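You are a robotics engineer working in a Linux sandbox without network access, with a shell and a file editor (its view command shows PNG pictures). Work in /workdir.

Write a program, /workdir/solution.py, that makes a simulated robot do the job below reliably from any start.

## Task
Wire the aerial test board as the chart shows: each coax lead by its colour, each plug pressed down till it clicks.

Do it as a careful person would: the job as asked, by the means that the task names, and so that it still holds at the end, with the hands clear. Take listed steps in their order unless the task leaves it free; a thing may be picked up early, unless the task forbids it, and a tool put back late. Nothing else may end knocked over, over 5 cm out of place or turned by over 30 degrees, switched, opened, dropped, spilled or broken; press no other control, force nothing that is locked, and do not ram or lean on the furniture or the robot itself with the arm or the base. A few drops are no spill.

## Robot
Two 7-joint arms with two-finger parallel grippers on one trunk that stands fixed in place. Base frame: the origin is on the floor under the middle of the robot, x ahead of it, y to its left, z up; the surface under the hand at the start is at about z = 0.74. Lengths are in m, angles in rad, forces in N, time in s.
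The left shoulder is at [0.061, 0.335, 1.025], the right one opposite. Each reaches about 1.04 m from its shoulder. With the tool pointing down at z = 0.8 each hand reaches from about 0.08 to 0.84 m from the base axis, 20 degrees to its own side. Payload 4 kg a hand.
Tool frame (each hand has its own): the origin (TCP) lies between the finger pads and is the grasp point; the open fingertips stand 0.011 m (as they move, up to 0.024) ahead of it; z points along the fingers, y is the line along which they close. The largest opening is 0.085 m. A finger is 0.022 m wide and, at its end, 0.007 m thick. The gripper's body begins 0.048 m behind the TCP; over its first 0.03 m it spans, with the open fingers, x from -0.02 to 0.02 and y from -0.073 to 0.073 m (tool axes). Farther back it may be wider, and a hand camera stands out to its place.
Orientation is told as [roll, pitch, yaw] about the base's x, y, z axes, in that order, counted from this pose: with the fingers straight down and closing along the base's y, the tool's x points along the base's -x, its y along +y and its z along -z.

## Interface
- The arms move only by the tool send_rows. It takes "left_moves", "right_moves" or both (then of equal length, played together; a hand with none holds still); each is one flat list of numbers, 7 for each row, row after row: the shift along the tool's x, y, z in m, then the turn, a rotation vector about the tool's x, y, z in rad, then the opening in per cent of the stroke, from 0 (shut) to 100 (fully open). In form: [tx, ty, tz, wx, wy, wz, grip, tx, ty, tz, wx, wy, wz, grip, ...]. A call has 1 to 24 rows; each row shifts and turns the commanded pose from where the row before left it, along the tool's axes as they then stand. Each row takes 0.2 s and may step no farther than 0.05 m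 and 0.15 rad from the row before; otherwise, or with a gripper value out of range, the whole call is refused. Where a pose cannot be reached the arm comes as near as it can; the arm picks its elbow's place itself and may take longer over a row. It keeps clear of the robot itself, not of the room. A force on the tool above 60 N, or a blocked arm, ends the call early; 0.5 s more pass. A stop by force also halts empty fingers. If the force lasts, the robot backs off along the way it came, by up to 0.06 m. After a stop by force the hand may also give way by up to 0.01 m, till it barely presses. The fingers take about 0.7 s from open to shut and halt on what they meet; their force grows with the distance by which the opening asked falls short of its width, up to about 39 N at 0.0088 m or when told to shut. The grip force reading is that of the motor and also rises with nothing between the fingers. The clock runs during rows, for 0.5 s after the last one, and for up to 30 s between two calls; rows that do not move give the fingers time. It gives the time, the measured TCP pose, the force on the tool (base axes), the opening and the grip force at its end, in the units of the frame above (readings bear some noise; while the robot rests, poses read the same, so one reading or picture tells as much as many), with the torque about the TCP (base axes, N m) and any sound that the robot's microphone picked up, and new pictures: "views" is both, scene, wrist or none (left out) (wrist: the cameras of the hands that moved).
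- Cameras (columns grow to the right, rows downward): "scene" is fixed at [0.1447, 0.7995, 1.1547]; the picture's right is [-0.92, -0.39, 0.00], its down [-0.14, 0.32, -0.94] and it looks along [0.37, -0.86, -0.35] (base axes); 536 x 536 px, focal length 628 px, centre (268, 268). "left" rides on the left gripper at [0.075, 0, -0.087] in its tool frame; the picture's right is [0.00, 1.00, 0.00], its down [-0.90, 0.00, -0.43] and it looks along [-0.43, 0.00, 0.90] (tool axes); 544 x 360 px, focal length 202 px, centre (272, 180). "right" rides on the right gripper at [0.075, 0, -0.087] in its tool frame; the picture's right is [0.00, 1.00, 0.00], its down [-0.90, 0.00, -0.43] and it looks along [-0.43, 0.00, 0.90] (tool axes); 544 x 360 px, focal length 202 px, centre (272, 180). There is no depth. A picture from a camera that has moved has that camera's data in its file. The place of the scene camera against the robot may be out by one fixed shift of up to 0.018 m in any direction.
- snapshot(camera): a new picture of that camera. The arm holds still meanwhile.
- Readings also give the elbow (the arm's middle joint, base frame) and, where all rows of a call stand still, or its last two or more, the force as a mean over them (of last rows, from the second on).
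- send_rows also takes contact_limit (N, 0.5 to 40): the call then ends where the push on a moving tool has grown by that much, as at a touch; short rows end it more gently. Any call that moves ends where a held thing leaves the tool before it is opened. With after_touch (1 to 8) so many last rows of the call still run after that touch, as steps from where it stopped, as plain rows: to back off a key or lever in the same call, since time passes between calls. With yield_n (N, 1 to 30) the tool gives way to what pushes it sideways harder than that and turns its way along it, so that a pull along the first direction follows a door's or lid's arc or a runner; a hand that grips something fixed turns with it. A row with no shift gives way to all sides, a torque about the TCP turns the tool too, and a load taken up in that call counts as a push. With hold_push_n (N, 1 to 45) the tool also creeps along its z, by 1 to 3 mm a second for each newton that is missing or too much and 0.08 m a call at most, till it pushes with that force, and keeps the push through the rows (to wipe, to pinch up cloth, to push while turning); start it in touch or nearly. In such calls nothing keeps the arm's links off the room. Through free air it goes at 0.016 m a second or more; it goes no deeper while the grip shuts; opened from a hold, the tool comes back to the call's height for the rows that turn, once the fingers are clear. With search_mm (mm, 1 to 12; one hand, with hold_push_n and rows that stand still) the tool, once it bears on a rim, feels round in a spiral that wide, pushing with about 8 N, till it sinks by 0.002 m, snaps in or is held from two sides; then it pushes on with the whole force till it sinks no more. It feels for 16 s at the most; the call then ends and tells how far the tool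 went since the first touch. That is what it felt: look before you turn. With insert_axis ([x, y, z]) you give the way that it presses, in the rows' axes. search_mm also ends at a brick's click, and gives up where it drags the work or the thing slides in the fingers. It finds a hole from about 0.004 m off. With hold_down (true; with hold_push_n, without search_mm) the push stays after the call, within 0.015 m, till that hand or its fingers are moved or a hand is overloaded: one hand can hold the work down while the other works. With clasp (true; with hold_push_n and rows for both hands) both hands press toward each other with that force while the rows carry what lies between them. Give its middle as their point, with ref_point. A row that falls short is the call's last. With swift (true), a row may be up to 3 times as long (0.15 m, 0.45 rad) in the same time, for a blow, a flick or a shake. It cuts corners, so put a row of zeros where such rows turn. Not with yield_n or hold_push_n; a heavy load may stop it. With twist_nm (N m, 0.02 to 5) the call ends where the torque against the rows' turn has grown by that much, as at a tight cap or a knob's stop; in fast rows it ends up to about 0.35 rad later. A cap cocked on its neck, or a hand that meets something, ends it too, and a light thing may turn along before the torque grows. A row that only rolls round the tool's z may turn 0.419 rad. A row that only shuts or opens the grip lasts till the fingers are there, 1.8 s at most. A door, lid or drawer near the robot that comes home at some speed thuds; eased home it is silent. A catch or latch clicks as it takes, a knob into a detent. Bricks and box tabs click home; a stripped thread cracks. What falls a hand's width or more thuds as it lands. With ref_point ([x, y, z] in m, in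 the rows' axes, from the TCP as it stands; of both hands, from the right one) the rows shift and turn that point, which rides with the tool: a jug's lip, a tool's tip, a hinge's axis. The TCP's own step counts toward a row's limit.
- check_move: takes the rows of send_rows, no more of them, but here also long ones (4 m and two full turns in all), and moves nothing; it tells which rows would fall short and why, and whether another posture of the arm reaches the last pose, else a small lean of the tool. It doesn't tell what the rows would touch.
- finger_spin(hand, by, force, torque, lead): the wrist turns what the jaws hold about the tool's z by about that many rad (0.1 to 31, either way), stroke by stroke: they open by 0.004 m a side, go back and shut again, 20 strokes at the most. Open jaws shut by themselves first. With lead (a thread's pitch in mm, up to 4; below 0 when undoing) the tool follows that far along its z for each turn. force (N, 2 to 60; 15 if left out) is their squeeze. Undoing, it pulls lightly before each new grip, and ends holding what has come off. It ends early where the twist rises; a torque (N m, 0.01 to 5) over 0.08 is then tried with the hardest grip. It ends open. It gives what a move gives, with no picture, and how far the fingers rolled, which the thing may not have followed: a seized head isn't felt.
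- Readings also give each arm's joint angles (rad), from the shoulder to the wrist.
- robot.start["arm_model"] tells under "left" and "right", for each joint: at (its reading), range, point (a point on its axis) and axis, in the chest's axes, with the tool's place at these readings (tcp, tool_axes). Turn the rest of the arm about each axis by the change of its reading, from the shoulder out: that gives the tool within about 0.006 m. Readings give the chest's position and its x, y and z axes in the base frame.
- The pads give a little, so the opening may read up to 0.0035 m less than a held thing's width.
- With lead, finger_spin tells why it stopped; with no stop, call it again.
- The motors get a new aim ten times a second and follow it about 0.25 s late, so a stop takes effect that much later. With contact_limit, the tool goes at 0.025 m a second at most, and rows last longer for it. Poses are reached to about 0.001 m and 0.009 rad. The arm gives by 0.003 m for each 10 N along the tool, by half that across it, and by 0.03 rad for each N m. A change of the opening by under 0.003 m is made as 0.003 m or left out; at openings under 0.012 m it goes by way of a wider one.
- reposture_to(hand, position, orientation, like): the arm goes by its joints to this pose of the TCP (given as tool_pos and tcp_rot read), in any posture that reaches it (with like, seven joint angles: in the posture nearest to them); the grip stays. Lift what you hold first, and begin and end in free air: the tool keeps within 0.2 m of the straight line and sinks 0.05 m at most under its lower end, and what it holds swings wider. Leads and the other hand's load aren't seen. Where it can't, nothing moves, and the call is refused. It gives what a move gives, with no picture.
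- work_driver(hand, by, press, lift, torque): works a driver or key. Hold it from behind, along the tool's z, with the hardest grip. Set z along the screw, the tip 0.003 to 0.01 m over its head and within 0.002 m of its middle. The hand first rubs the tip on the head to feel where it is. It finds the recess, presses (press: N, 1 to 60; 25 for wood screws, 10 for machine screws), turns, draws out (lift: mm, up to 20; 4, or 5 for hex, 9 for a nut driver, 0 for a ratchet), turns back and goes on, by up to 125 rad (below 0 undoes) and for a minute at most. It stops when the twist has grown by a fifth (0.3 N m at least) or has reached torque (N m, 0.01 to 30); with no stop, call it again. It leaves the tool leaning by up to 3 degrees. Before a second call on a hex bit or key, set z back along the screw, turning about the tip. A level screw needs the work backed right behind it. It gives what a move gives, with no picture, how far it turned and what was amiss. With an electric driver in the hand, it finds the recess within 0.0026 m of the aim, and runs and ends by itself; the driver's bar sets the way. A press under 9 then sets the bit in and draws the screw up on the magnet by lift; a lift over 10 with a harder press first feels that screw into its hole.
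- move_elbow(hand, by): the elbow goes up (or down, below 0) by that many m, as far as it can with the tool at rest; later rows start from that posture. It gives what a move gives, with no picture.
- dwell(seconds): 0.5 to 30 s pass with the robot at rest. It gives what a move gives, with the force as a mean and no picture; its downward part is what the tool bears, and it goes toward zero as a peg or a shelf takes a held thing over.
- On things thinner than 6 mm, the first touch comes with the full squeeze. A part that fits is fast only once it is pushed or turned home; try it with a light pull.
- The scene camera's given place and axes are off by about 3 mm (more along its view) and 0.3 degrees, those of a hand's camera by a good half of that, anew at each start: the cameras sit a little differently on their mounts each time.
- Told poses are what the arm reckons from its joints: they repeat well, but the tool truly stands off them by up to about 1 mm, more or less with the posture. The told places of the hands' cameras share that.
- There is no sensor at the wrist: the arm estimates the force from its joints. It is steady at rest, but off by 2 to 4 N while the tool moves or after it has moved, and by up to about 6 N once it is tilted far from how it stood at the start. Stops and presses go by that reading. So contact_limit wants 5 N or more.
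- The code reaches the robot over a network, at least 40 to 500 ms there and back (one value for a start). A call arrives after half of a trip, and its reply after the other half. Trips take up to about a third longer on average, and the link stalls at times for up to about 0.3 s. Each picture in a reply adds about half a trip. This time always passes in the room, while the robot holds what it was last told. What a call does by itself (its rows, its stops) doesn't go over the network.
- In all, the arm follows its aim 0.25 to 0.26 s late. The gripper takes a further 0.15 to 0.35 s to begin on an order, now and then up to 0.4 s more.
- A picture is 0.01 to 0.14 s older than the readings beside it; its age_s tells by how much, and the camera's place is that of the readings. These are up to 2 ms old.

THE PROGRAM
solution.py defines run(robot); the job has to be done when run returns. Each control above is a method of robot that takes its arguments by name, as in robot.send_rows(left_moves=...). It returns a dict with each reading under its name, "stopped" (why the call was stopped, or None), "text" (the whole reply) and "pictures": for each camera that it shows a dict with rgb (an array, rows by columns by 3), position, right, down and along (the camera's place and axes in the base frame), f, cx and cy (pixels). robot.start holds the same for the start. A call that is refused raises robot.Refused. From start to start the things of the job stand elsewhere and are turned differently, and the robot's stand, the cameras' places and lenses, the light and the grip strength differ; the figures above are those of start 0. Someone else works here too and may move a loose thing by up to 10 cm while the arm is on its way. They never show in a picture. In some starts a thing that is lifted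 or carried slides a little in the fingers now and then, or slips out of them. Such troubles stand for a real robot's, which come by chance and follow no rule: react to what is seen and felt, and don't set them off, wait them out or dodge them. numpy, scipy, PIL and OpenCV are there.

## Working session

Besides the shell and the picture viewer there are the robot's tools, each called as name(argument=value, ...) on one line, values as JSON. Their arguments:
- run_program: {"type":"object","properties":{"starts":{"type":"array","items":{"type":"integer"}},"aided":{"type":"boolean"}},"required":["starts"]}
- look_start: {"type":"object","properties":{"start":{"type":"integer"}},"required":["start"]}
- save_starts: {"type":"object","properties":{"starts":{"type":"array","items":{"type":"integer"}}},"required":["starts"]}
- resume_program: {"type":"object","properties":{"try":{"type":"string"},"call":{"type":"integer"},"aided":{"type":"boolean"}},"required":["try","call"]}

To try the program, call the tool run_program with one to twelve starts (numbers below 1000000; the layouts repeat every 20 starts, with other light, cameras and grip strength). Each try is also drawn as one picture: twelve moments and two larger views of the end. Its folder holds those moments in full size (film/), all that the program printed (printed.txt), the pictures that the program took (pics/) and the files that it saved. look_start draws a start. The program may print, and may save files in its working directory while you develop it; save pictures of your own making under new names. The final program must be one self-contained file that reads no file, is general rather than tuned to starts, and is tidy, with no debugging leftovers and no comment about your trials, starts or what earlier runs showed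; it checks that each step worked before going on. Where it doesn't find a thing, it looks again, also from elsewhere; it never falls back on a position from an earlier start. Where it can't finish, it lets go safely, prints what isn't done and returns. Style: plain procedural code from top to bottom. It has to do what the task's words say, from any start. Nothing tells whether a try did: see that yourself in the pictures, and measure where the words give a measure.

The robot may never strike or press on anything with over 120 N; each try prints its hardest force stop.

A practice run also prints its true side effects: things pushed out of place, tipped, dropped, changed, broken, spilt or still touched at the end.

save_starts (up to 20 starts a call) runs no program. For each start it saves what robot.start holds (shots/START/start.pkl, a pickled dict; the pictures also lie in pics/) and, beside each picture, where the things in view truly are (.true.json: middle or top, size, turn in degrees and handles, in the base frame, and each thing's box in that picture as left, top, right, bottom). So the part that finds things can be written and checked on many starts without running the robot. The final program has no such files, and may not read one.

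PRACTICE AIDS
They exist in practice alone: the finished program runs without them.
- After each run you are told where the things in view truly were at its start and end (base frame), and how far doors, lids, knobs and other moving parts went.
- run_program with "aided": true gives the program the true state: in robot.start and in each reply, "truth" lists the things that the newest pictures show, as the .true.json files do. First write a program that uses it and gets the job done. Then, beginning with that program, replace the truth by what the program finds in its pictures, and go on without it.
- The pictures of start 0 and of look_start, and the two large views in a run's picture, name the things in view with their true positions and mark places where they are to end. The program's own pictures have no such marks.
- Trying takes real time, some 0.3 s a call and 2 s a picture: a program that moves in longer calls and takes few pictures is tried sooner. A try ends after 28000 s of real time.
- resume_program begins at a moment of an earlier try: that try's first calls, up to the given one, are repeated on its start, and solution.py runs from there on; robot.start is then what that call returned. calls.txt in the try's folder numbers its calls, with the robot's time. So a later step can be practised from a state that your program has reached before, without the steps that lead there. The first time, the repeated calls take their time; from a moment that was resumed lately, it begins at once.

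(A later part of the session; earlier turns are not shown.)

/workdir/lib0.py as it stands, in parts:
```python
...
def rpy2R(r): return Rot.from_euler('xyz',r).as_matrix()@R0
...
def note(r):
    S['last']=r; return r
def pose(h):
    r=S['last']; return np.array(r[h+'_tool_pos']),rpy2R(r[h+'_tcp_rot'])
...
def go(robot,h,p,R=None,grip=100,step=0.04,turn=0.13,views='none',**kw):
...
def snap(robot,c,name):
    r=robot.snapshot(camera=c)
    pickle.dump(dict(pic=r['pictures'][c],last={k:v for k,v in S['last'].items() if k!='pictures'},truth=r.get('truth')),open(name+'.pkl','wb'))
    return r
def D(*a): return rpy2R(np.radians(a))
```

run_program(starts=[0], aided=true)

```text
start 0: the program ran to its end; ended at 19 s after 13 calls; force stops 0; side effects: none; picture: runs/002_start0/film.png
truly, at the start (base frame, m): yellow coax lead middle [0.466, 0.191, 0.743]; yellow coax plug middle [0.365, 0.203, 0.747], turned -84.0 degrees; yellow coax plug middle [0.369, 0.16, 0.747], turned -84.0 degrees; green coax lead middle [0.573, 0.23, 0.743]; green coax plug middle [0.478, 0.194, 0.747], turned -57.0 degrees; green coax plug middle [0.502, 0.157, 0.747], turned -57.0 degrees; red coax lead middle [0.609, 0.338, 0.743]; red coax plug middle [0.527, 0.399, 0.747], turned -114.0 degrees; red coax plug middle [0.51, 0.358, 0.747], turned -114.0 degrees; blue coax lead middle [0.525, -0.473, 0.743]; blue coax plug middle [0.427, -0.446, 0.747], turned -93.0 degrees; blue coax plug middle [0.425, -0.49, 0.747], turned -93.0 degrees; purple coax lead middle [0.454, -0.272, 0.75]; purple coax plug middle [0.354, -0.245, 0.747], turned -65.0 degrees; purple coax plug middle [0.372, -0.285, 0.747], turned -65.0 degrees; wiring chart middle [0.78, -0.071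, 0.873], turned -91.0 degrees
truly, at the end (base frame, m): yellow coax lead middle [0.466, 0.191, 0.743]; yellow coax plug middle [0.365, 0.203, 0.747], turned -84.0 degrees; yellow coax plug middle [0.369, 0.16, 0.747], turned -84.0 degrees; green coax lead middle [0.573, 0.23, 0.743]; green coax plug middle [0.478, 0.194, 0.747], turned -57.0 degrees; green coax plug middle [0.502, 0.157, 0.747], turned -57.0 degrees; red coax lead middle [0.609, 0.338, 0.743]; red coax plug middle [0.527, 0.399, 0.747], turned -114.0 degrees; red coax plug middle [0.51, 0.358, 0.747], turned -114.0 degrees; blue coax lead middle [0.525, -0.473, 0.743]; blue coax plug middle [0.427, -0.446, 0.747], turned -93.0 degrees; blue coax plug middle [0.425, -0.49, 0.747], turned -93.0 degrees; purple coax lead middle [0.454, -0.272, 0.75]; purple coax plug middle [0.354, -0.245, 0.747], turned -65.0 degrees; purple coax plug middle [0.372, -0.285, 0.747], turned -65.0 degrees; wiring chart middle [0.78, -0.071, 0.873], turned -91.0 degrees
3], 'corners': [[0.388, 0.206, 0.747], [0.392, 0.162, 0.747], [0.525, 0.181, 0.742], [0.526, 0.212, 0.742]], 'top_z': 0.748}, {'name': 'yellow coax plug', 'centre': [0.365, 0.203, 0.747], 'size': [0.015, 0.015, 0.048], 'yaw': -84.0, 'tilt': 90, 'foot_top_z': [0.74, 0.755]}, {'name': 'yellow coax plug', 'centre': [0.369, 0.16, 0.747], 'size': [0.015, 0.015, 0.048], 'yaw': -84.0, 'tilt': 90, 'foot_top_z': [0.74, 0.755]}, {'name': 'green coax lead', 'centre': [0.573, 0.23, 0.743], 'corners': [[0.497, 0.207, 0.747], [0.521, 0.17, 0.747], [0.632, 0.247, 0.742], [0.617, 0.276, 0.742]], 'top_z': 0.748}, {'name': 'green coax plug', 'centre': [0.478, 0.194, 0.747], 'size': [0.015, 0.015, 0.048], 'yaw': -57.0, 'tilt': 90, 'foot_top_z': [0.74, 0.755]}, {'name':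 'green coax plug', 'centre': [0.502, 0.157, 0.747], 'size': [0.015, 0.015, 0.048], 'yaw': -57.0, 'tilt': 90, 'foot_top_z': [0.74, 0.755]}, {'name': 'red coax lead', 'centre': [0.609, 0.338, 0.743], 'corners': [[0.531, 0.349, 0.747], [0.657, 0.296, 0.742], [0.671, 0.327, 0.742], [0.548, 0.39, 0.747]], 'top_z': 0.748}, {'name': 'red coax plug', 'centre': [0.527, 0.399, 0.747], 'size': [0.015, 0.015, 0.048], 'yaw': -114.0, 'tilt': 90, 'foot_top_z': [0.74, 0.755]}, {'name': 'red coax plug', 'centre': [0.51, 0.358, 0.747], 'size': [0.015, 0.015, 0.048], 'yaw': -114.0, 'tilt': 90, 'foot_top_z': [0.74, 0.755]}, {'name': 'blue coax lead', 'centre': [0.525, -0.473, 0.743], 'corners': [[0.448, -0.491, 0.747], [0.586, -0.49, 0.742], [0.591, -0.46, 0.742], [0.45, -0.447, 0.747]], 'top_z': 0.748}, {'name': 'blue coax plug', 'centre': [0.427, -0.446, 0.747], 'size': [0.015, 0.015, 0.048], 'yaw': -93.0, 'tilt': 90, 'foot_top_z': [0.74, 0.755]}, {'name': 'blue coax plug', 'centre': [0.425, -0.49, 0.747], 'size': [0.015, 0.015, 0.048], 'yaw': -93.0, 'tilt': 90, 'foot_top_z': [0.74, 0.755]}, {'name': 'purple coax lead', 'centre': [0.454, -0.272, 0.75], 'corners': [[0.393, -0.275, 0.747], [0.504, -0.304, 0.745], [0.514, -0.272, 0.754], [0.375, -0.235, 0.747]], 'top_z': 0.757}, {'name': 'purple coax plug', 'centre': [0.354, -0.245, 0.747], 'size': [0.015, 0.015, 0.048], 'yaw': -65.0, 'tilt': 90, 'foot_top_z': [0.74, 0.755]}, {'name': 'purple coax plug', 'centre': [0.372, -0.285, 0.747], 'size': [0.015, 0.015, 0.048], 'yaw': -65.0, 'tilt': 90, 'foot_top_z': [0.74, 0.755]}, {'name': 'wiring chart', 'centre': [0.78, -0.071, 0.873], 'size': [0.42, 0.193, 0.265], 'yaw': -91.0, 'tilt': 0, 'foot_top_z': [0.74, 1.005]}], 'pictures': {}}
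```

```bash
cd /workdir; ls -R runs/002_start0 | head -50; cut -c1-400 runs/002_start0/printed.txt | grep -v "^left_\|^right_\|^chest" ; cat runs/002_start0/calls.txt | cut -c1-150
```

```text
runs/002_start0:
a0.pkl
a1.pkl
a2.pkl
a3.pkl
a4.pkl
calls.txt
film
film.png
pics
printed.txt
solution.py

runs/002_start0/film:
00_0s.png
01_0s.png
02_6s.png
03_6s.png
04_6s.png
05_12s.png
06_12s.png
07_18s.png
08_18s.png
09_18s.png
10_19s.png
11_19s.png

runs/002_start0/pics:
000_left.json
000_left.png
000_right.json
000_right.png
000_scene.json
000_scene.png
003_right.json
003_right.png
006_right.json
006_right.png
008_right.json
008_right.png
011_right.json
011_right.png
015_left.json
015_left.png
['Refused', 'start']
left t 1.9 err [-0.7  0.   0.1] [-0.002  0.     0.   ] F [-0.8, -1.2, -0.8] gap 0.0852 q [-0.258, 0.232, -0.419, 1.602, 0.094, 1.328, 2.969]
right t 3.7 err [-0.2  0.1  0. ] [-0.002  0.004 -0.001] F [-0.6, 0.6, 0.8] gap 0.0852 q [0.08, 0.927, -0.799, 1.196, 0.382, 1.506, 2.334]
time_s: 3.7
right joints allow a turn about the tool's z of: [6.283, -1.047]
taken
dict_keys(['stopped', 'text', 'taken', 'truth', 'pictures'])
right t 6.4 err [-0.6  0.3  0.2] [ 0.    -0.006  0.005] F [-1.0, 0.6, -0.7] gap 0.0852 q [0.175, 0.517, -0.637, 1.719, 0.843, 0.81, 1.906]
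right t 8.6 err [-0.3  0.   0.8] [-0.002  0.002 -0.005] F [0.7, 0.4, 1.3] gap 0.0852 q [0.18, 0.77, -0.73, 1.663, 0.607, 0.953, 2.002]
right t 11.9 err [ 0.9  0.7 -0.4] [0.005 0.003 0.004] F [1.1, 0.6, 0.1] gap 0.0177 q [0.77, 0.597, -0.239, 2.393, 1.953, 0.733, 0.311]
right t 15.8 err [-1.2 -0.1  0.1] [ 0.002 -0.003  0.002] F [-0.2, -0.1, -0.7] gap 0.0177 q [0.049, 0.478, -0.742, 1.52, 0.332, 1.269, 2.311]
left t 18.2 err [-0.2  0.3 -0.6] [0.    0.002 0.   ] F [-1.0, -1.3, -1.9] gap 0.0852 q [0.202, 0.553, -0.312, 2.136, 0.344, 0.499, 2.365]
{'stopped': None, 'text': 'left hand would fall short: row 1 (row 1: joint 6 at its end (1 is at the shoulder); short by 0.05 m and 0.367 rad; no clear posture reaches the last pose from here; it does with the tool turned by [-0.035, 0.0, 0.524] rad about the base axes)', 'left hand would fall short': 'row 1 (row 1: joint 6 at its end (1 is at the shoulder); short by 0.05 m and 0.367 rad; no clear
1 1.9 s send_rows
2 3.7 s send_rows
3 4.0 s snapshot
4 6.4 s send_rows
5 6.8 s snapshot
6 8.6 s send_rows
7 8.9 s snapshot
8 11.9 s send_rows
9 12.3 s snapshot
10 15.8 s send_rows
11 18.2 s send_rows
12 18.5 s snapshot
13 19.0 s check_move
```

```bash
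cd /workdir; cat > vw.py <<'EOF'
import sys,pickle,cv2,numpy as np
# usage: vw.py scale cols file[:x0,y0,x1,y1] ...
sc=float(sys.argv[1]); cols=int(sys.argv[2]); ims=[]
for a in sys.argv[3:]:
    f,*c=a.split(':')
    im=pickle.load(open(f,'rb'))['pic']['rgb'][...,::-1] if f.endswith('pkl') else cv2.imread(f)
    if c:
        x0,y0,x1,y1=map(int,c[0].split(',')); im=im[y0:y1,x0:x1]
    im=cv2.resize(im,None,fx=sc,fy=sc,interpolation=cv2.INTER_CUBIC if sc>1 else cv2.INTER_AREA)
    cv2.putText(im,f.split('/')[-1][:-4],(3,14),0,0.5,(0,255,255),1)
    ims.append(im)
H=max(i.shape[0] for i in ims);W=max(i.shape[1] for i in ims)
ims=[np.pad(i,((0,H-i.shape[0]),(0,W-i.shape[1]),(0,0))) for i in ims]
while len(ims)%cols: ims.append(ims[0]*0)
cv2.imwrite('/workdir/v/v.png',np.vstack([np.hstack(ims[i:i+cols]) for i in range(0,len(ims),cols)]))
EOF
python3 vw.py 1.5 2 runs/002_start0/a{0,1,2,3,4}.pkl runs/002_start0/film/07_18s.png
```

```text
(no output)
```

View /workdir/v/v.png

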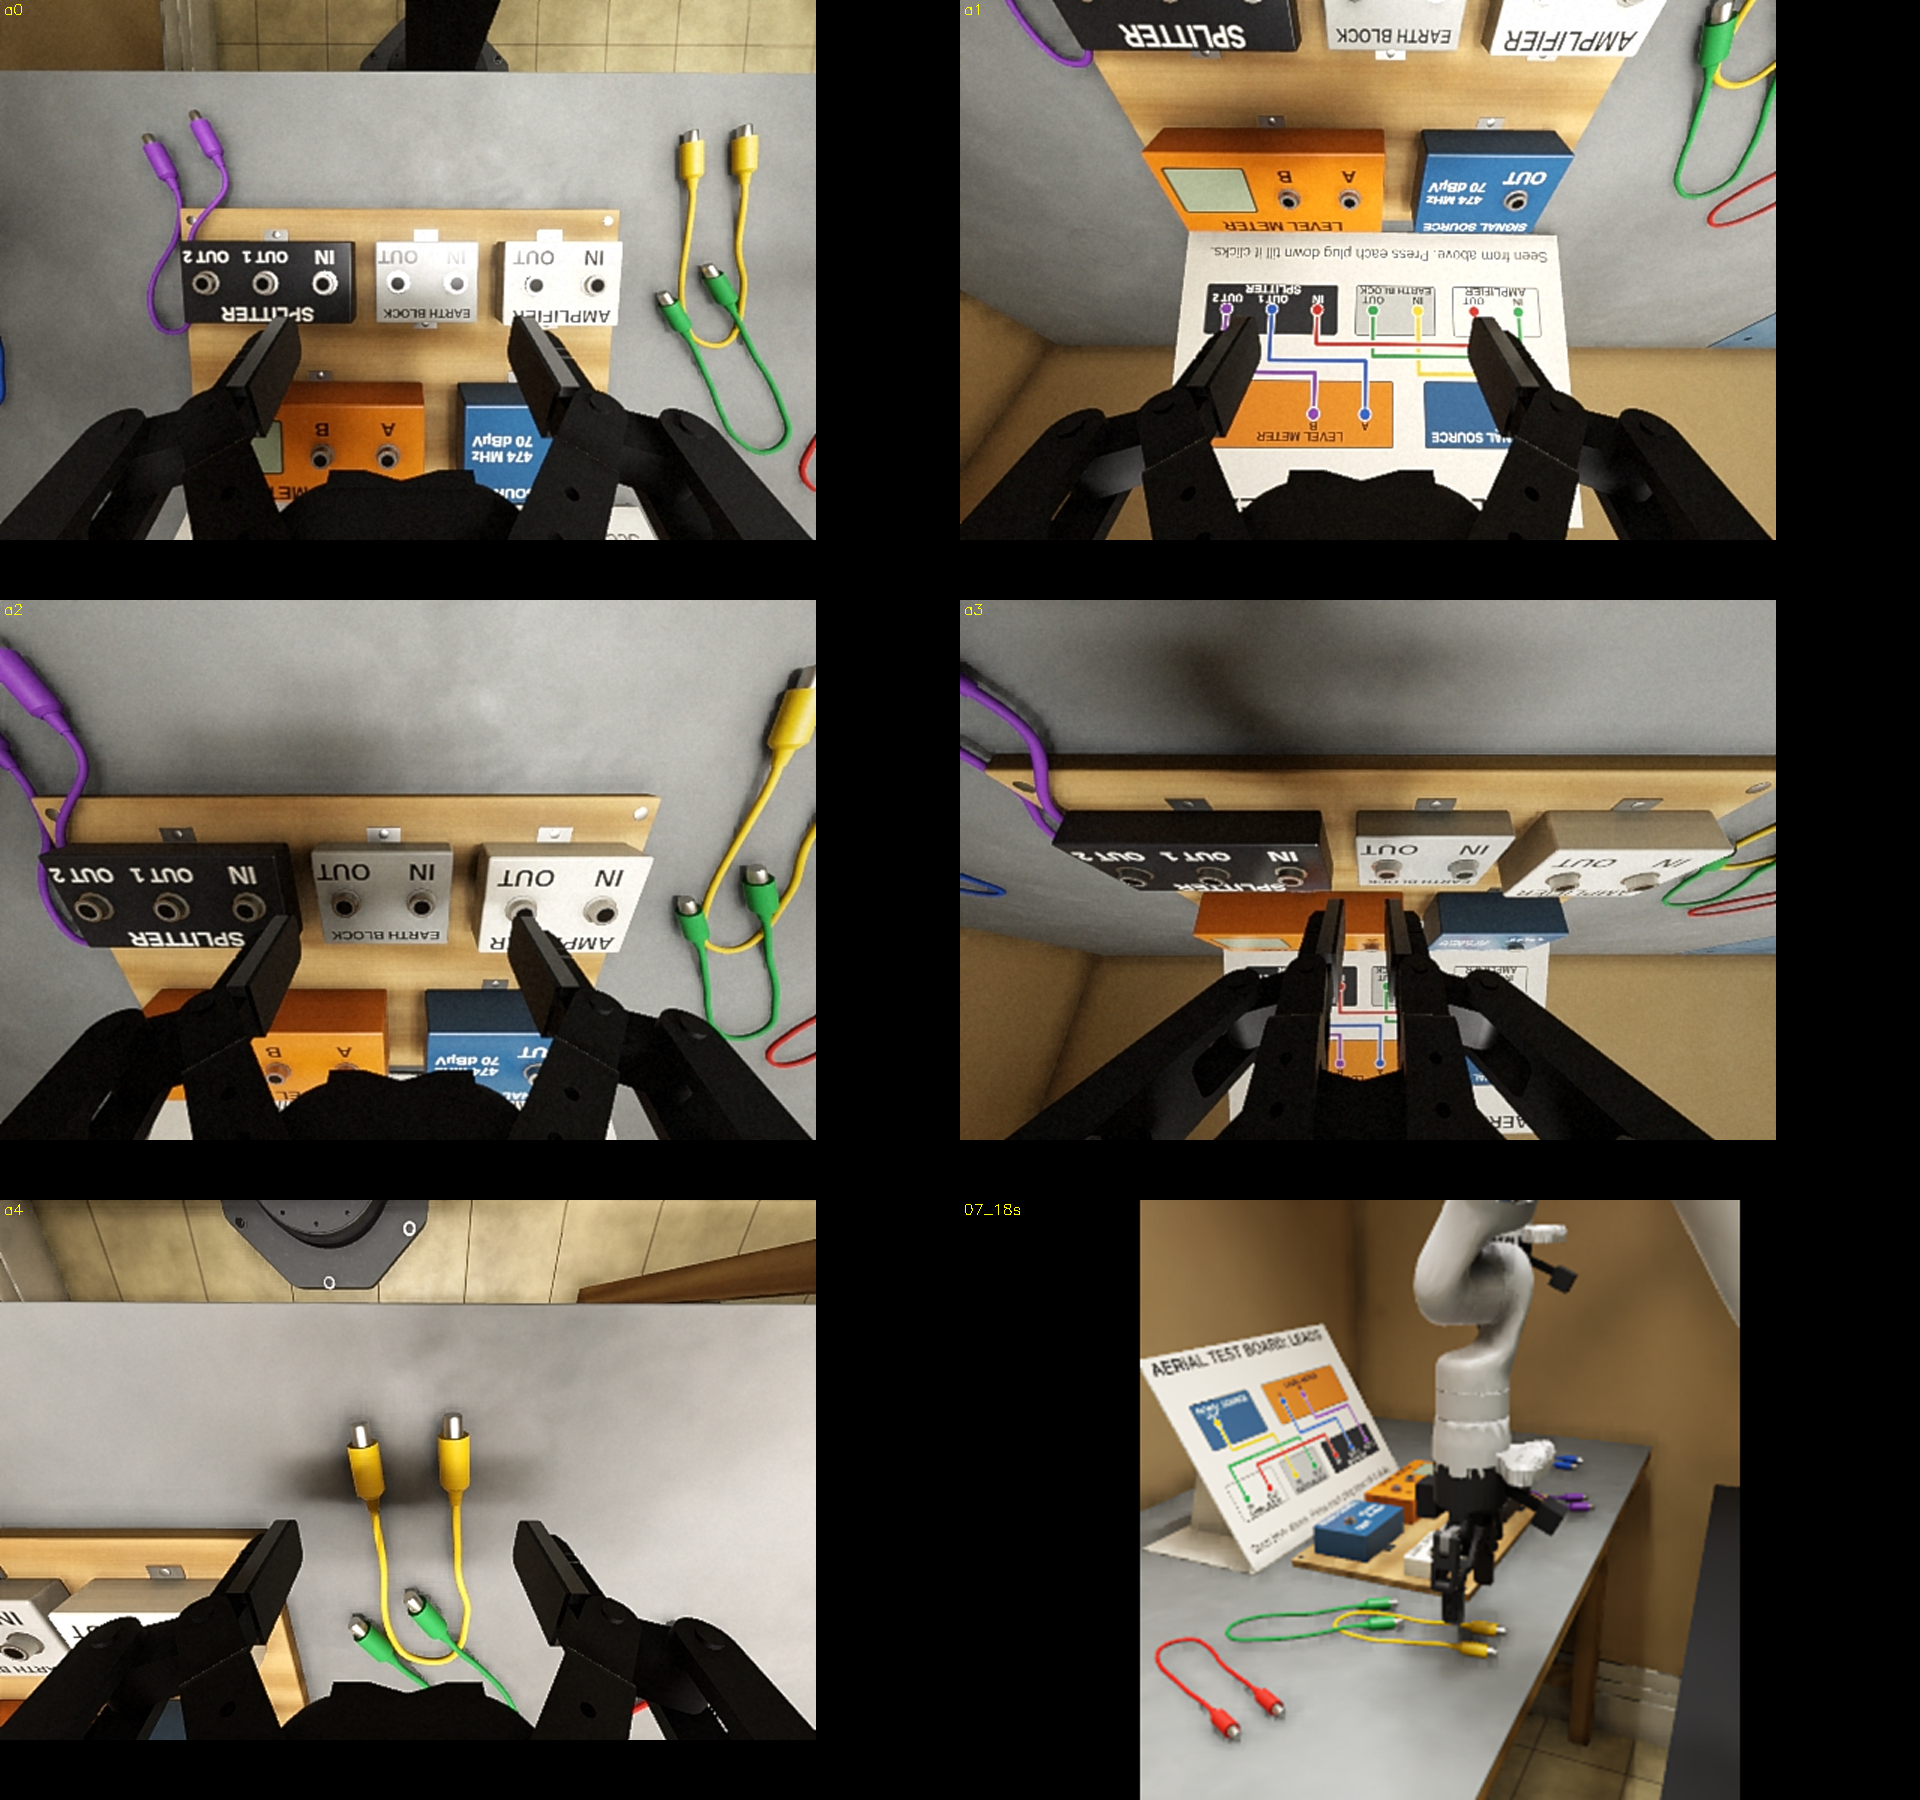

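```bash
cd /workdir; cat >> lib0.py <<'EOF'
def ray(c,u,v):
    d=c['along']+(u-c['cx'])/c['f']*c['right']+(v-c['cy'])/c['f']*c['down']; return d/np.linalg.norm(d)
def proj(c,P):
    d=np.asarray(P)-c['position']; z=d@c['along']
    return np.stack([c['cx']+c['f']*(d@c['right'])/z,c['cy']+c['f']*(d@c['down'])/z],-1)
def onz(c,u,v,z):
    d=ray(c,u,v); return c['position']+d*(z-c['position'][2])/d[2]
def tri(obs):
    A=np.zeros((3,3));b=np.zeros(3)
    for c,u,v in obs:
        d=ray(c,u,v);M=np.eye(3)-np.outer(d,d);A+=M;b+=M@c['position']
    P=np.linalg.solve(A,b); return P,[np.round(proj(c,P)-[u,v],1) for c,u,v in obs]
def ld(f): return pickle.load(open(f,'rb'))['pic']
def ortho(c,x0,x1,y0,y1,z,res=0.0005):
    X,Y=np.meshgrid(np.arange(x1,x0,-res),np.arange(y1,y0,-res),indexing='ij')
    uv=proj(c,np.stack([X,Y,X*0+z],-1)).astype(np.float32)
    return cv2.remap(c['rgb'],uv[...,0]-.5,uv[...,1]-.5,cv2.INTER_CUBIC)
EOF
python3 -c "
exec(open('lib0.py').read())
a=[ld(f'runs/002_start0/a{i}.pkl') for i in range(5)]
np.set_printoptions(precision=4,suppress=True)
def o(i,x,y): return (a[i],(x-960*(i%2))/1.5,(y-600*(i//2))/1.5)
for n,ob in dict(s2=[(0,203,284),(2,89,911)],s1=[(0,265,284),(2,168,910)],si=[(0,326,285),(2,246,910)],eo=[(0,398,284),(2,343,907)],ei=[(0,458,285),(2,423,908)],ai=[(0,597,286),(2,605,914)],B=[(0,320,461),(1,1288,202)],A=[(0,388,461),(1,1349,202)],bc=[(0,620,211),(2,660,799),(3,1776,770)][:2],bc2=[(0,181,209),(2,34,799)],sp=[(0,354,242),(2,288,857),(3,1320,846)],am=[(0,506,242),(2,487,858),(3,1558,847)],lm=[(1,1384,153),(0,424,404)]).items():
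    print(n,*tri([o(*q) for q in ob]))
im=ortho(a[4],0.33,0.41,0.14,0.22,0.7475,0.0001)
for k in range(0,800,100): cv2.line(im,(0,k),(20,k),(255,0,0),1);cv2.line(im,(k,0),(k,20),(255,0,0),1)
cv2.imwrite('v/v.png',np.hstack([im[:800],cv2.resize(a[3]['rgb'][140:220,240:320+50],None,fx=6,fy=6,interpolation=cv2.INTER_CUBIC)[:,:780].repeat(1,0).tolist() and np.pad(cv2.resize(a[3]['rgb'][140:220,240:370],None,fx=6,fy=6,interpolation=cv2.INTER_CUBIC),((0,320),(0,0),(0,0)))])[...,::-1])
"
```

```text
s2 [ 0.4712 -0.235   0.78  ] [array([0., 0.]), array([-0., -0.])]
s1 [ 0.471  -0.1885  0.7799] [array([-0.3, -0.2]), array([0.6, 0.2])]
si [ 0.4715 -0.1427  0.7797] [array([-0.8, -0.5]), array([1.2, 0.5])]
eo [ 0.4716 -0.0876  0.7759] [array([-0.3, -0.1]), array([0.4, 0.2])]
ei [ 0.4727 -0.0405  0.7751] [array([0.1, 0. ]), array([-0.1, -0. ])]
ai [0.4723 0.0632 0.7824] [array([ 0.3, -0. ]), array([-0.5, -0. ])]
B [ 0.5817 -0.1368  0.8232] [array([0.1, 0.2]), array([-0.1, -0.1])]
A [ 0.5685 -0.0916  0.8401] [array([-0.2, -0.1]), array([0.2, 0.1])]
bc [0.4136 0.0983 0.7506] [array([-0.1,  0. ]), array([ 0.1, -0. ])]
bc2 [ 0.4124 -0.2692  0.7506] [array([0.3, 0.2]), array([-0.5, -0.3])]
sp [ 0.4402 -0.1202  0.7734] [array([0.8, 0.7]), array([-4.9, -0. ]), array([ 3.5, -1.4])]
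am [ 0.4394 -0.005   0.7762] [array([-0.3, -0. ]), array([ 1.3, -0.6]), array([-1.4,  0.4])]
lm [ 0.483  -0.0757  0.9298] [array([ 0.9, -0.3]), array([-0.9,  0.3])]
```

View /workdir/v/v.png

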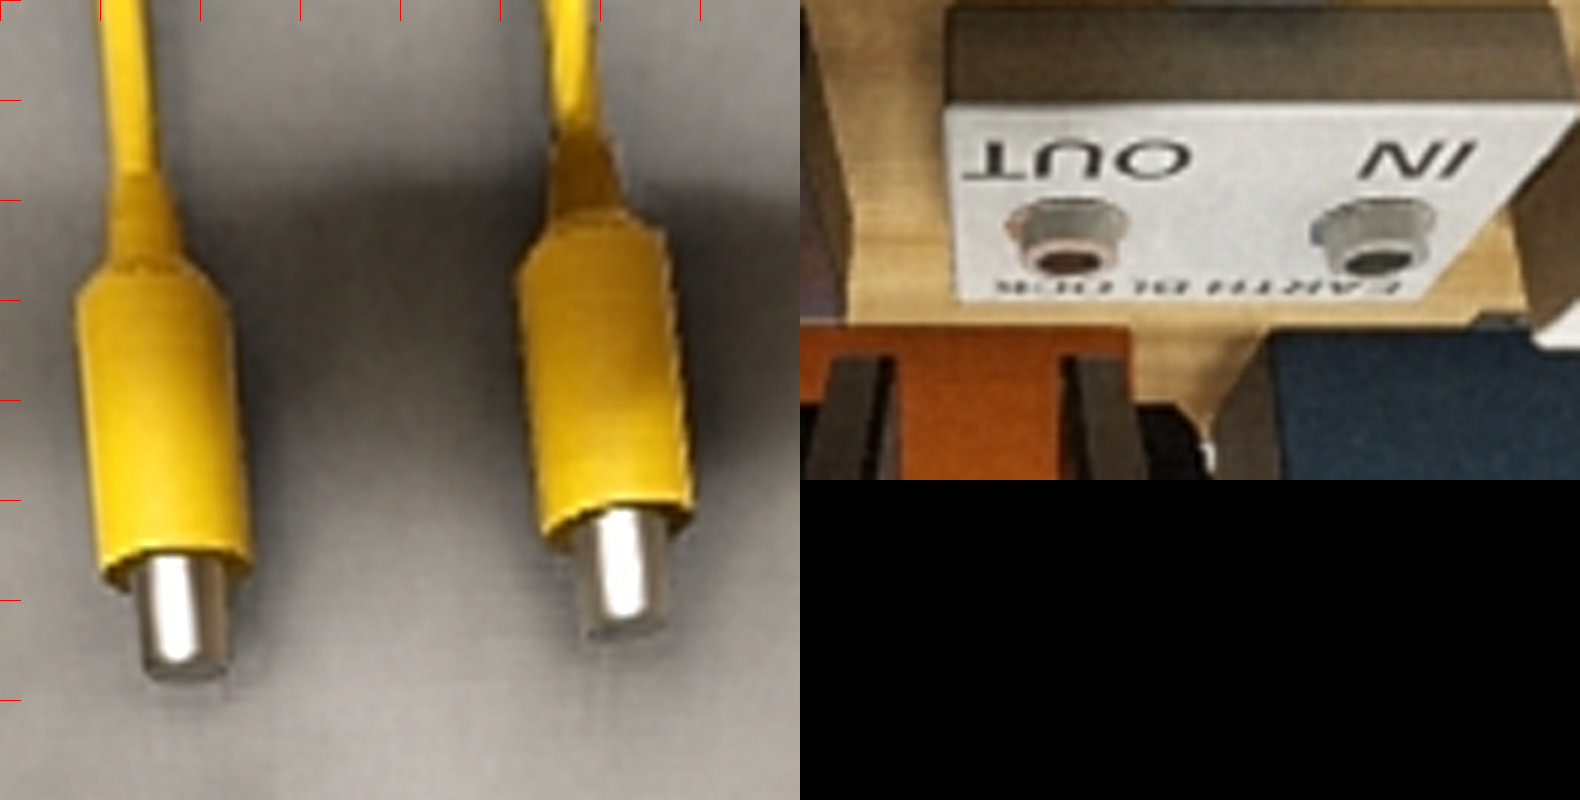

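```bash
cd /workdir; cat >> lib0.py <<'EOF'
def axrot(a,t):
    x,y,z=a;K=np.array([[0,-z,y],[z,0,-x],[-y,x,0.]]);return np.eye(3)+np.sin(t)*K+(1-np.cos(t))*K@K
def mk_arm(st,h):
    m=st['arm_model'][h];c=np.array(st['chest position'])
    ax=np.array(m['axis']);ax/=np.linalg.norm(ax,axis=1)[:,None]
    U,_,V=np.linalg.svd(np.array(m['tool_axes']).T)
    return dict(at=np.array(m['at']),rng=np.array(m['range']),pt=np.array(m['point'])+c,ax=ax,tcp=np.array(m['tcp'])+c,R=U@V)
def fk(A,q):
    R=np.eye(3);t=np.zeros(3);P=[];X=[]
    for i in range(7):
        P.append(R@A['pt'][i]+t);X.append(R@A['ax'][i])
        Q=axrot(A['ax'][i],q[i]-A['at'][i]);t=t+R@(A['pt'][i]-Q@A['pt'][i]);R=R@Q
    return R@A['tcp']+t,R@A['R'],np.array(P),np.array(X)
def ik(A,p,Rg,q,margin=0.05,it=60):
    q=np.array(q,float)
    for k in range(it):
        x,R,P,X=fk(A,q);e=np.r_[p-x,0.3*Rot.from_matrix(Rg@R.T).as_rotvec()]
        if np.linalg.norm(e)<3e-4: return q,True
        J=np.vstack([np.cross(X,x-P).T,0.3*X.T])
        free=np.ones(7,bool)
        for _ in range(3):
            Jf=J*free;dq=Jf.T@np.linalg.solve(Jf@Jf.T+1e-4*np.eye(6),e)
            bad=((q<=A['rng'][:,0]+margin+1e-6)&(dq<0))|((q>=A['rng'][:,1]-margin-1e-6)&(dq>0))
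            if not bad.any():break
            free&=~bad
        dq*=min(1,0.4/ (np.abs(dq).max()+1e-9))
        q=np.clip(q+dq,A['rng'][:,0]+margin,A['rng'][:,1]-margin)
    return q,False
EOF
python3 -c "
exec(open('lib0.py').read())
np.set_printoptions(precision=2,suppress=True,linewidth=150)
st=pickle.load(open('shots/0/start.pkl','rb'));A=mk_arm(st,'left')
print(fk(A,[0.202, 0.553, -0.312, 2.136, 0.344, 0.499, 2.365])[0].round(4).tolist())
rs=np.random.RandomState(0)
for a in (30,35,40,45,50,60):
  print('tilt',a)
  for yaw in (-35,0,35):
    line=''
    for y in (0.15,0.35,0.5):
      for x in (0.25,0.35,0.45,0.55,0.61):
        R=D(0,a,yaw);ok=False
        for k in range(6):
            q,ok=ik(A,np.array([x,y,0.76]),R,A['at'] if k==0 else rs.uniform(-2,2,7),it=40)
            if ok:break
        line+=('#' if k==0 else '+') if ok else '.'
      line+=' '
    print(yaw,line)
"
```

```text
[0.3806, 0.1806, 0.7993]
tilt 30
-35 ####+ ####+ ###++ 
0 ##### ##### ####+ 
35 ##### ##### ##### 
tilt 35
-35 ####. ###++ ###++ 
0 ####. ####. ####. 
35 ##### ##### ####. 
tilt 40
-35 ###+. ###++ ##+++ 
0 ####. ####. ###+. 
35 ##### ##### ####. 
tilt 45
-35 ###.. ###+. ##++. 
0 ###.. ###.. ###.. 
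35 ####. ####. ###.. 
tilt 50
-35 ###.. ###+. ##++. 
0 ###.. ###.. ###.. 
35 ####. ####. ###.. 
tilt 60
-35 ##... ##+.. ##++. 
0 ##... ###.. ##... 
35 ####. ###.. ##... 
```

```bash
cd /workdir; cat >> lib0.py <<'EOF'
def look_R(eye,target,yaw=None):
    d=np.array(target)-np.array(eye);d/=np.linalg.norm(d)
    if yaw is None: yaw=np.arctan2(d[1],d[0])
    hz=np.array([np.cos(yaw),np.sin(yaw),0]);t=np.arctan2(d@hz,-d[2])
    R=rpy2R([0,-(t-np.radians(25.6)),yaw])
    return np.array(eye)-R@np.array([0.075,0,-0.087]),R
def plugs(r,col):
    return [(t['centre'],t['yaw'],t['tilt']) for t in r['truth'] if t['name']==col+' coax plug']
def grasp_pose(c,yaw,a,back=0.003,clear=0.0012,z0=0.74):
    a=np.radians(a);ps=np.radians(yaw+90);f=np.array([np.cos(ps),np.sin(ps),0])
    R=rpy2R([0,a,ps]);corner=np.array([c[0],c[1],z0+clear])+back*f
    return corner-R@np.array([-0.011,0,0.0238]),R
EOF
cat > solution.py <<'EOF'
exec(open('/workdir/lib0.py').read())
def run(robot):
    note(robot.start)
    p,R=look_R([0.30,-0.02,0.86],[0.37,0.16,0.78]); go(robot,'right',p+[0,-0.03,0.1],R); go(robot,'right',p+[0,-0.03,0.02],R)
    p,R=grasp_pose([0.369,0.16],-84,45)
    go(robot,'left',p+[0,0,0.08],R,grip=35)
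    go(robot,'left',p+[0,0,0.01],R,grip=35)
    go(robot,'left',p,R,grip=35,step=0.005)
    snap(robot,'left','b0')
    r=go(robot,'left',p,R,grip=0); print(r['left_grasp_force'])
    r=snap(robot,'right','b1'); print(plugs(r,'yellow'))
    go(robot,'left',p+[0,0,0.08],R,grip=0,step=0.02)
    r=snap(robot,'right','b2'); print(plugs(r,'yellow'))
    go(robot,'left',p+[0,0,0.08],D(0,-45,6),grip=0,step=0.02)
    r=snap(robot,'right','b3'); print(plugs(r,'yellow'))
    r=snap(robot,'left','b4'); print(plugs(r,'yellow'))
    p2,R2=look_R([0.36,-0.17,0.95],[0.37,0.16,0.9]); go(robot,'right',p2,R2)
    go(robot,'left',p+[0,0,0.2],D(0,-45,6),grip=0,step=0.02)
    r=snap(robot,'right','b5'); print(plugs(r,'yellow'))
    go(robot,'left',p+[0,0,0.38],D(0,-45,6),grip=0,step=0.02)
    robot.dwell(seconds=2)
    r=snap(robot,'right','b6'); print(plugs(r,'yellow'))
    r=snap(robot,'scene','b7'); print(plugs(r,'yellow'))
EOF
```

```text
(no output)
```

run_program(starts=[0], aided=true)

```text
start 0: the program ran to its end; ended at 33 s after 20 calls; force stops 0; side effects: rig yellow lead b is still touched; picture: runs/003_start0/film.png
truly, at the start (base frame, m): yellow coax lead middle [0.466, 0.191, 0.743]; yellow coax plug middle [0.365, 0.203, 0.747], turned -84.0 degrees; yellow coax plug middle [0.369, 0.16, 0.747], turned -84.0 degrees; green coax lead middle [0.573, 0.23, 0.743]; green coax plug middle [0.478, 0.194, 0.747], turned -57.0 degrees; green coax plug middle [0.502, 0.157, 0.747], turned -57.0 degrees; red coax lead middle [0.609, 0.338, 0.743]; red coax plug middle [0.527, 0.399, 0.747], turned -114.0 degrees; red coax plug middle [0.51, 0.358, 0.747], turned -114.0 degrees; blue coax lead middle [0.525, -0.473, 0.743]; blue coax plug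 middle [0.427, -0.446, 0.747], turned -93.0 degrees; blue coax plug middle [0.425, -0.49, 0.747], turned -93.0 degrees; purple coax lead middle [0.454, -0.272, 0.75]; purple coax plug middle [0.354, -0.245, 0.747], turned -65.0 degrees; purple coax plug middle [0.372, -0.285, 0.747], turned -65.0 degrees; wiring chart middle [0.78, -0.071, 0.873], turned -91.0 degrees
truly, at the end (base frame, m): yellow coax lead middle [0.453, 0.174, 1.068]; yellow coax plug middle [0.451, 0.195, 0.903], turned 152.0 degrees; yellow coax plug middle [0.398, 0.164, 1.133], turned -84.0 degrees; green coax lead middle [0.475, 0.249, 0.743]; green coax plug middle [0.385, 0.183, 0.748], turned -38.0 degrees; green coax plug middle [0.486, 0.137, 0.748], turned -8.0 degrees; red coax lead middle [0.609, 0.338, 0.743]; red coax plug middle [0.527, 0.399, 0.747], turned -114.0 degrees; red coax plug middle [0.51, 0.358, 0.747], turned -114.0 degrees; blue coax lead middle [0.525, -0.473, 0.743]; blue coax plug middle [0.427, -0.446, 0.747], turned -93.0 degrees; blue coax plug middle [0.425, -0.49, 0.747], turned -93.0 degrees; purple coax lead middle [0.454, -0.272, 0.75]; purple coax plug middle [0.354, -0.245, 0.747], turned -65.0 degrees; purple coax plug middle [0.372, -0.285, 0.747], turned -65.0 degrees; wiring chart middle [0.78, -0.071, 0.873], turned -91.0 degrees
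right t 3.1 err [-0.5 -0.3  0.1] [-0.002 -0.001  0.004] F [0.1, 0.2, -0.7] gap 0.0852 q [0.173, 0.33, -0.709, 2.264, 0.871, -0.086, 2.676]
right t 4.6 err [0.5 0.4 0.2] [ 0.001  0.004 -0.001] F [-0.1, 1.2, 1.1] gap 0.0852 q [0.716, 0.483, -0.04, 2.372, 0.649, -0.475, 2.901]
left t 6.8 err [-0.2 -0.3 -0.1] [-0.004  0.     0.002] F [3.0, -0.2, -2.2] gap 0.03 q [0.021, 0.965, -0.443, 1.421, -0.005, 1.515, 2.618]
left t 8.0 err [ 0.  -0.2 -0. ] [-0.001 -0.001  0.002] F [3.3, -0.5, 0.1] gap 0.03 q [0.031, 1.091, -0.426, 1.421, 0.037, 1.398, 2.634]
left t 9.2 err [0.  0.3 0.2] [ 0.001 -0.003  0.002] F [3.1, -1.0, 0.4] gap 0.03 q [0.033, 1.107, -0.422, 1.421, 0.044, 1.381, 2.634]
left t 11.2 err [0.  0.3 0.1] [ 0.002 -0.003 -0.008] F [4.3, 0.8, -1.1] gap 0.0147 q [0.037, 1.108, -0.424, 1.419, 0.049, 1.384, 2.637]
38.6
[([0.365, 0.203, 0.747], -84.0, 90), ([0.369, 0.16, 0.747], -85.0, 90)]
left t 13.2 err [ 0.4 -0.2  0.8] [-0.     0.004  0.001] F [3.7, 1.3, -4.1] gap 0.0147 q [0.019, 0.97, -0.449, 1.414, -0.002, 1.524, 2.613]
[([0.364, 0.209, 0.748], -83.0, 90), ([0.369, 0.16, 0.828], -84.0, 91)]
left t 20.0 err [ 1.4 -2.6 -0.1] [-0.003  0.066  0.007] F [-4.0, 0.2, -0.8] gap 0.0147 q [0.187, 1.237, -1.503, 2.529, 1.669, 1.939, 0.356]
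[([0.345, 0.222, 0.748], -100.0, 90), ([0.399, 0.161, 0.832], -83.0, 5)]
[([0.345, 0.222, 0.748], -100.0, 90), ([0.399, 0.161, 0.832], -83.0, 5)]
right t 23.1 err [-0.4  0.2  0.1] [-0.002 -0.002 -0.002] F [-0.2, 0.6, -0.5] gap 0.0852 q [-0.066, 0.377, -0.161, 2.293, 1.813, -0.942, 2.555]
left t 25.3 err [-0.8 -0.3 -0.3] [ 0.004 -0.001 -0.   ] F [-4.3, -0.4, -1.9] gap 0.0147 q [-0.002, 0.771, -1.693, 2.417, 1.412, 1.691, 0.644]
[([0.404, 0.21, 0.757], 140.0, 54), ([0.398, 0.163, 0.953], -84.0, 1)]
left t 28.6 err [-0.8  0.5  0.1] [ 0.004 -0.001 -0.   ] F [-2.8, -0.2, -1.5] gap 0.0147 q [-0.497, 0.529, -2.173, 1.991, 1.18, 1.733, 1.278]
[([0.449, 0.176, 0.901], 149.0, 4), ([0.398, 0.164, 1.133], -84.0, 1)]
[([0.425, 0.206, 0.905], 158.0, 10), ([0.398, 0.164, 1.133], -84.0, 1)]
```

```bash
cd /workdir; d=$(ls -d runs/* | tail -1); python3 vw.py 1 3 $d/b{0,1,2,3,4,5,6}.pkl $d/b7.pkl:0,100,536,460
```

```text
(no output)
```

View /workdir/v/v.png

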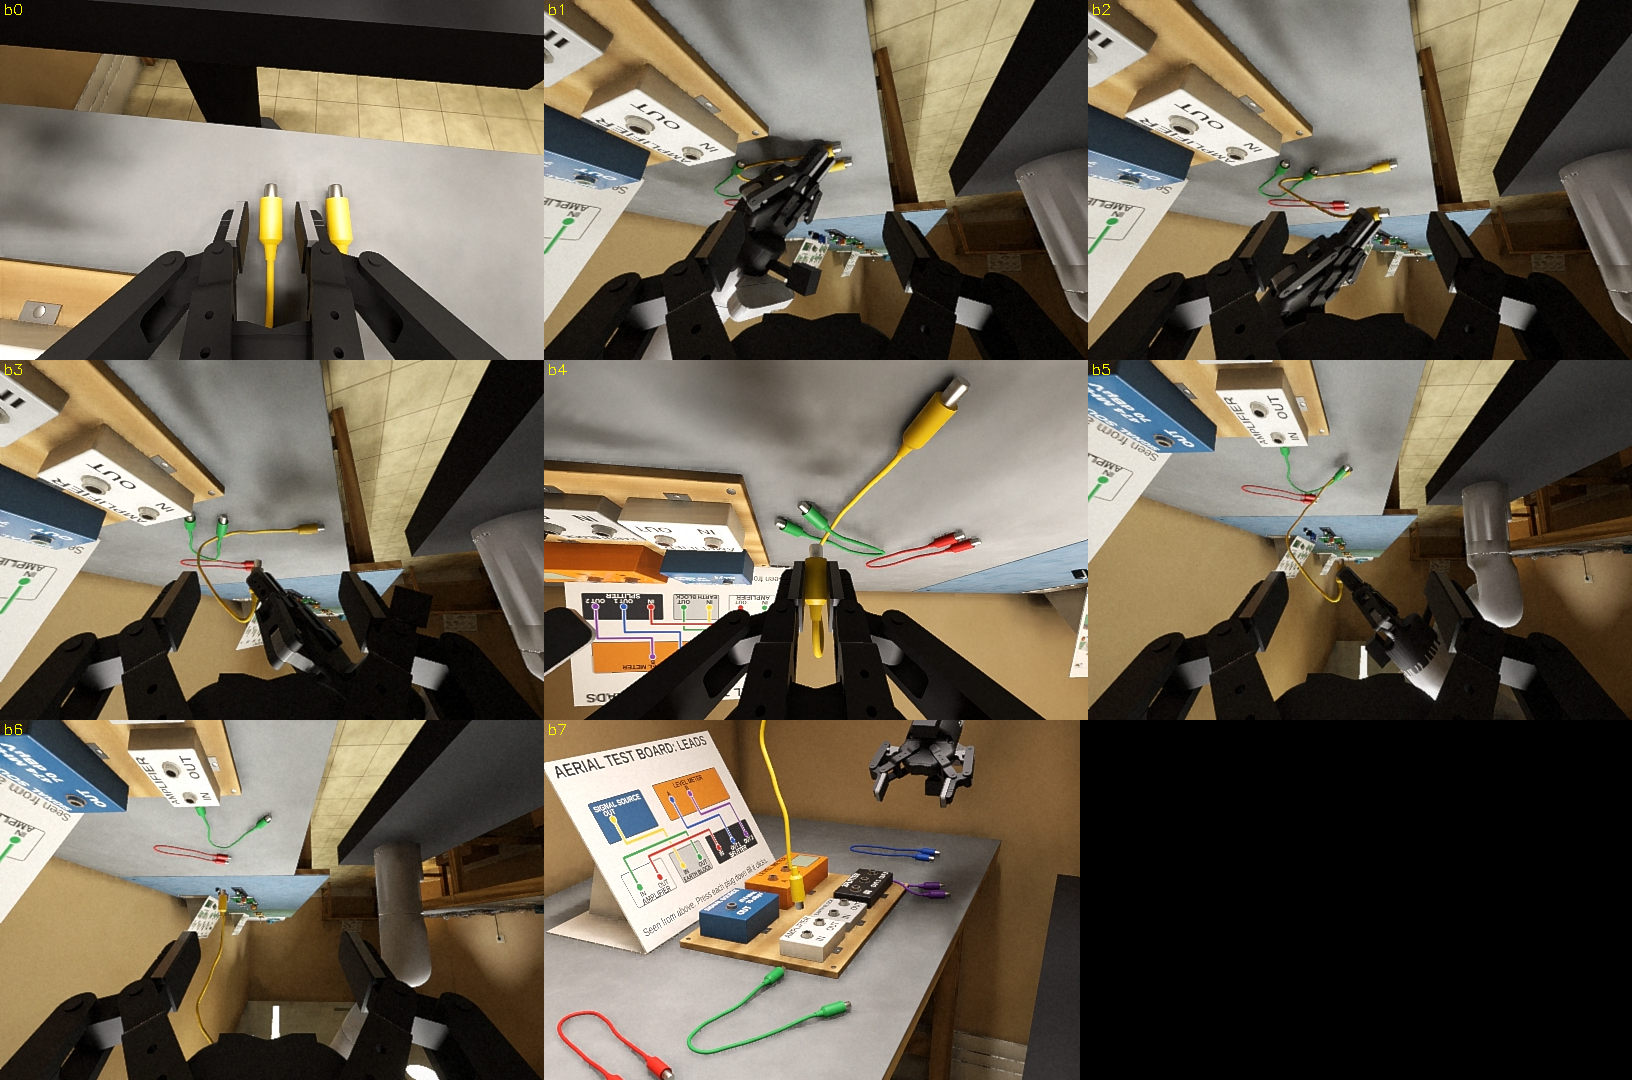

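```bash
cd /workdir; cat >> lib0.py <<'EOF'
def brief(r,h):
    return ' | '.join(l for l in r['text'].split('\n') if not l.startswith(('left_','right_','chest','left j','right j')))+f" p{r[h+'_tool_pos']} F{r[h+'_ft_force']} gap{r[h+'_finger_gap']}"
def place(tip_t,ax_t,tip,yaw):
    b=np.degrees(np.arctan2(ax_t[0],ax_t[2]));R=D(0,-b,yaw);return np.array(tip)-R@tip_t,R
EOF
cat > solution.py <<'EOF'
exec(open('/workdir/lib0.py').read())
def run(robot):
    note(robot.start)
    go(robot,'right',[0.45,-0.35,1.0],D(0,0,0))
    c=np.array([0.369,0.16,0.7475]);d=-np.array([np.cos(np.radians(6)),np.sin(np.radians(6)),0])
    p,R=grasp_pose(c,-84,50)
    go(robot,'left',p+[0,0,0.08],R,grip=35)
    go(robot,'left',p+[0,0,0.01],R,grip=35)
    go(robot,'left',p,R,grip=35,step=0.005)
    r=go(robot,'left',p,R,grip=0)
    tip_t=R.T@(c+0.024*d-p);ax_t=R.T@d;print(tip_t,ax_t)
    go(robot,'left',p+[0,0,0.3],R,grip=0,step=0.02)
    go(robot,'left',*place(tip_t,ax_t,[0.38,0.16,1.03],-45),grip=0,step=0.02)
    robot.dwell(seconds=2)
    for t in ([0.37,0.15,0.97],[0.37,0.10,0.92],[0.40,0.03,0.87],[0.4727,-0.0405,0.82]):
        go(robot,'left',*place(tip_t,ax_t,t,-45),grip=0,step=0.01)
        r=snap(robot,'scene','c0'); print(plugs(r,'yellow'))
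    p,R=look_R([0.36,-0.15,0.86],[0.4727,-0.0405,0.80]); go(robot,'right',p+[0,0,0.05],R)
    go(robot,'left',*place(tip_t,ax_t,[0.4727,-0.0405,0.783],-45),grip=0,step=0.01)
    r=snap(robot,'right','c1'); print(plugs(r,'yellow'))
    r=snap(robot,'left','c2')
    r=note(robot.send_rows(left_moves=[0,0,0,0,0,0,0]*10,hold_push_n=25,search_mm=5,insert_axis=list(ax_t)));print(brief(r,'left'))
    r=snap(robot,'right','c3'); print(plugs(r,'yellow'))
    r=snap(robot,'left','c4')
    p,R=pose('left');go(robot,'left',p,R,grip=35)
    go(robot,'left',p-0.06*R[:,2],R,grip=35,step=0.02)
    r=snap(robot,'left','c5');print(plugs(r,'yellow'))
    r=snap(robot,'right','c6')
    r=snap(robot,'scene','c7');print(plugs(r,'yellow'))
EOF
```

```text
(no output)
```

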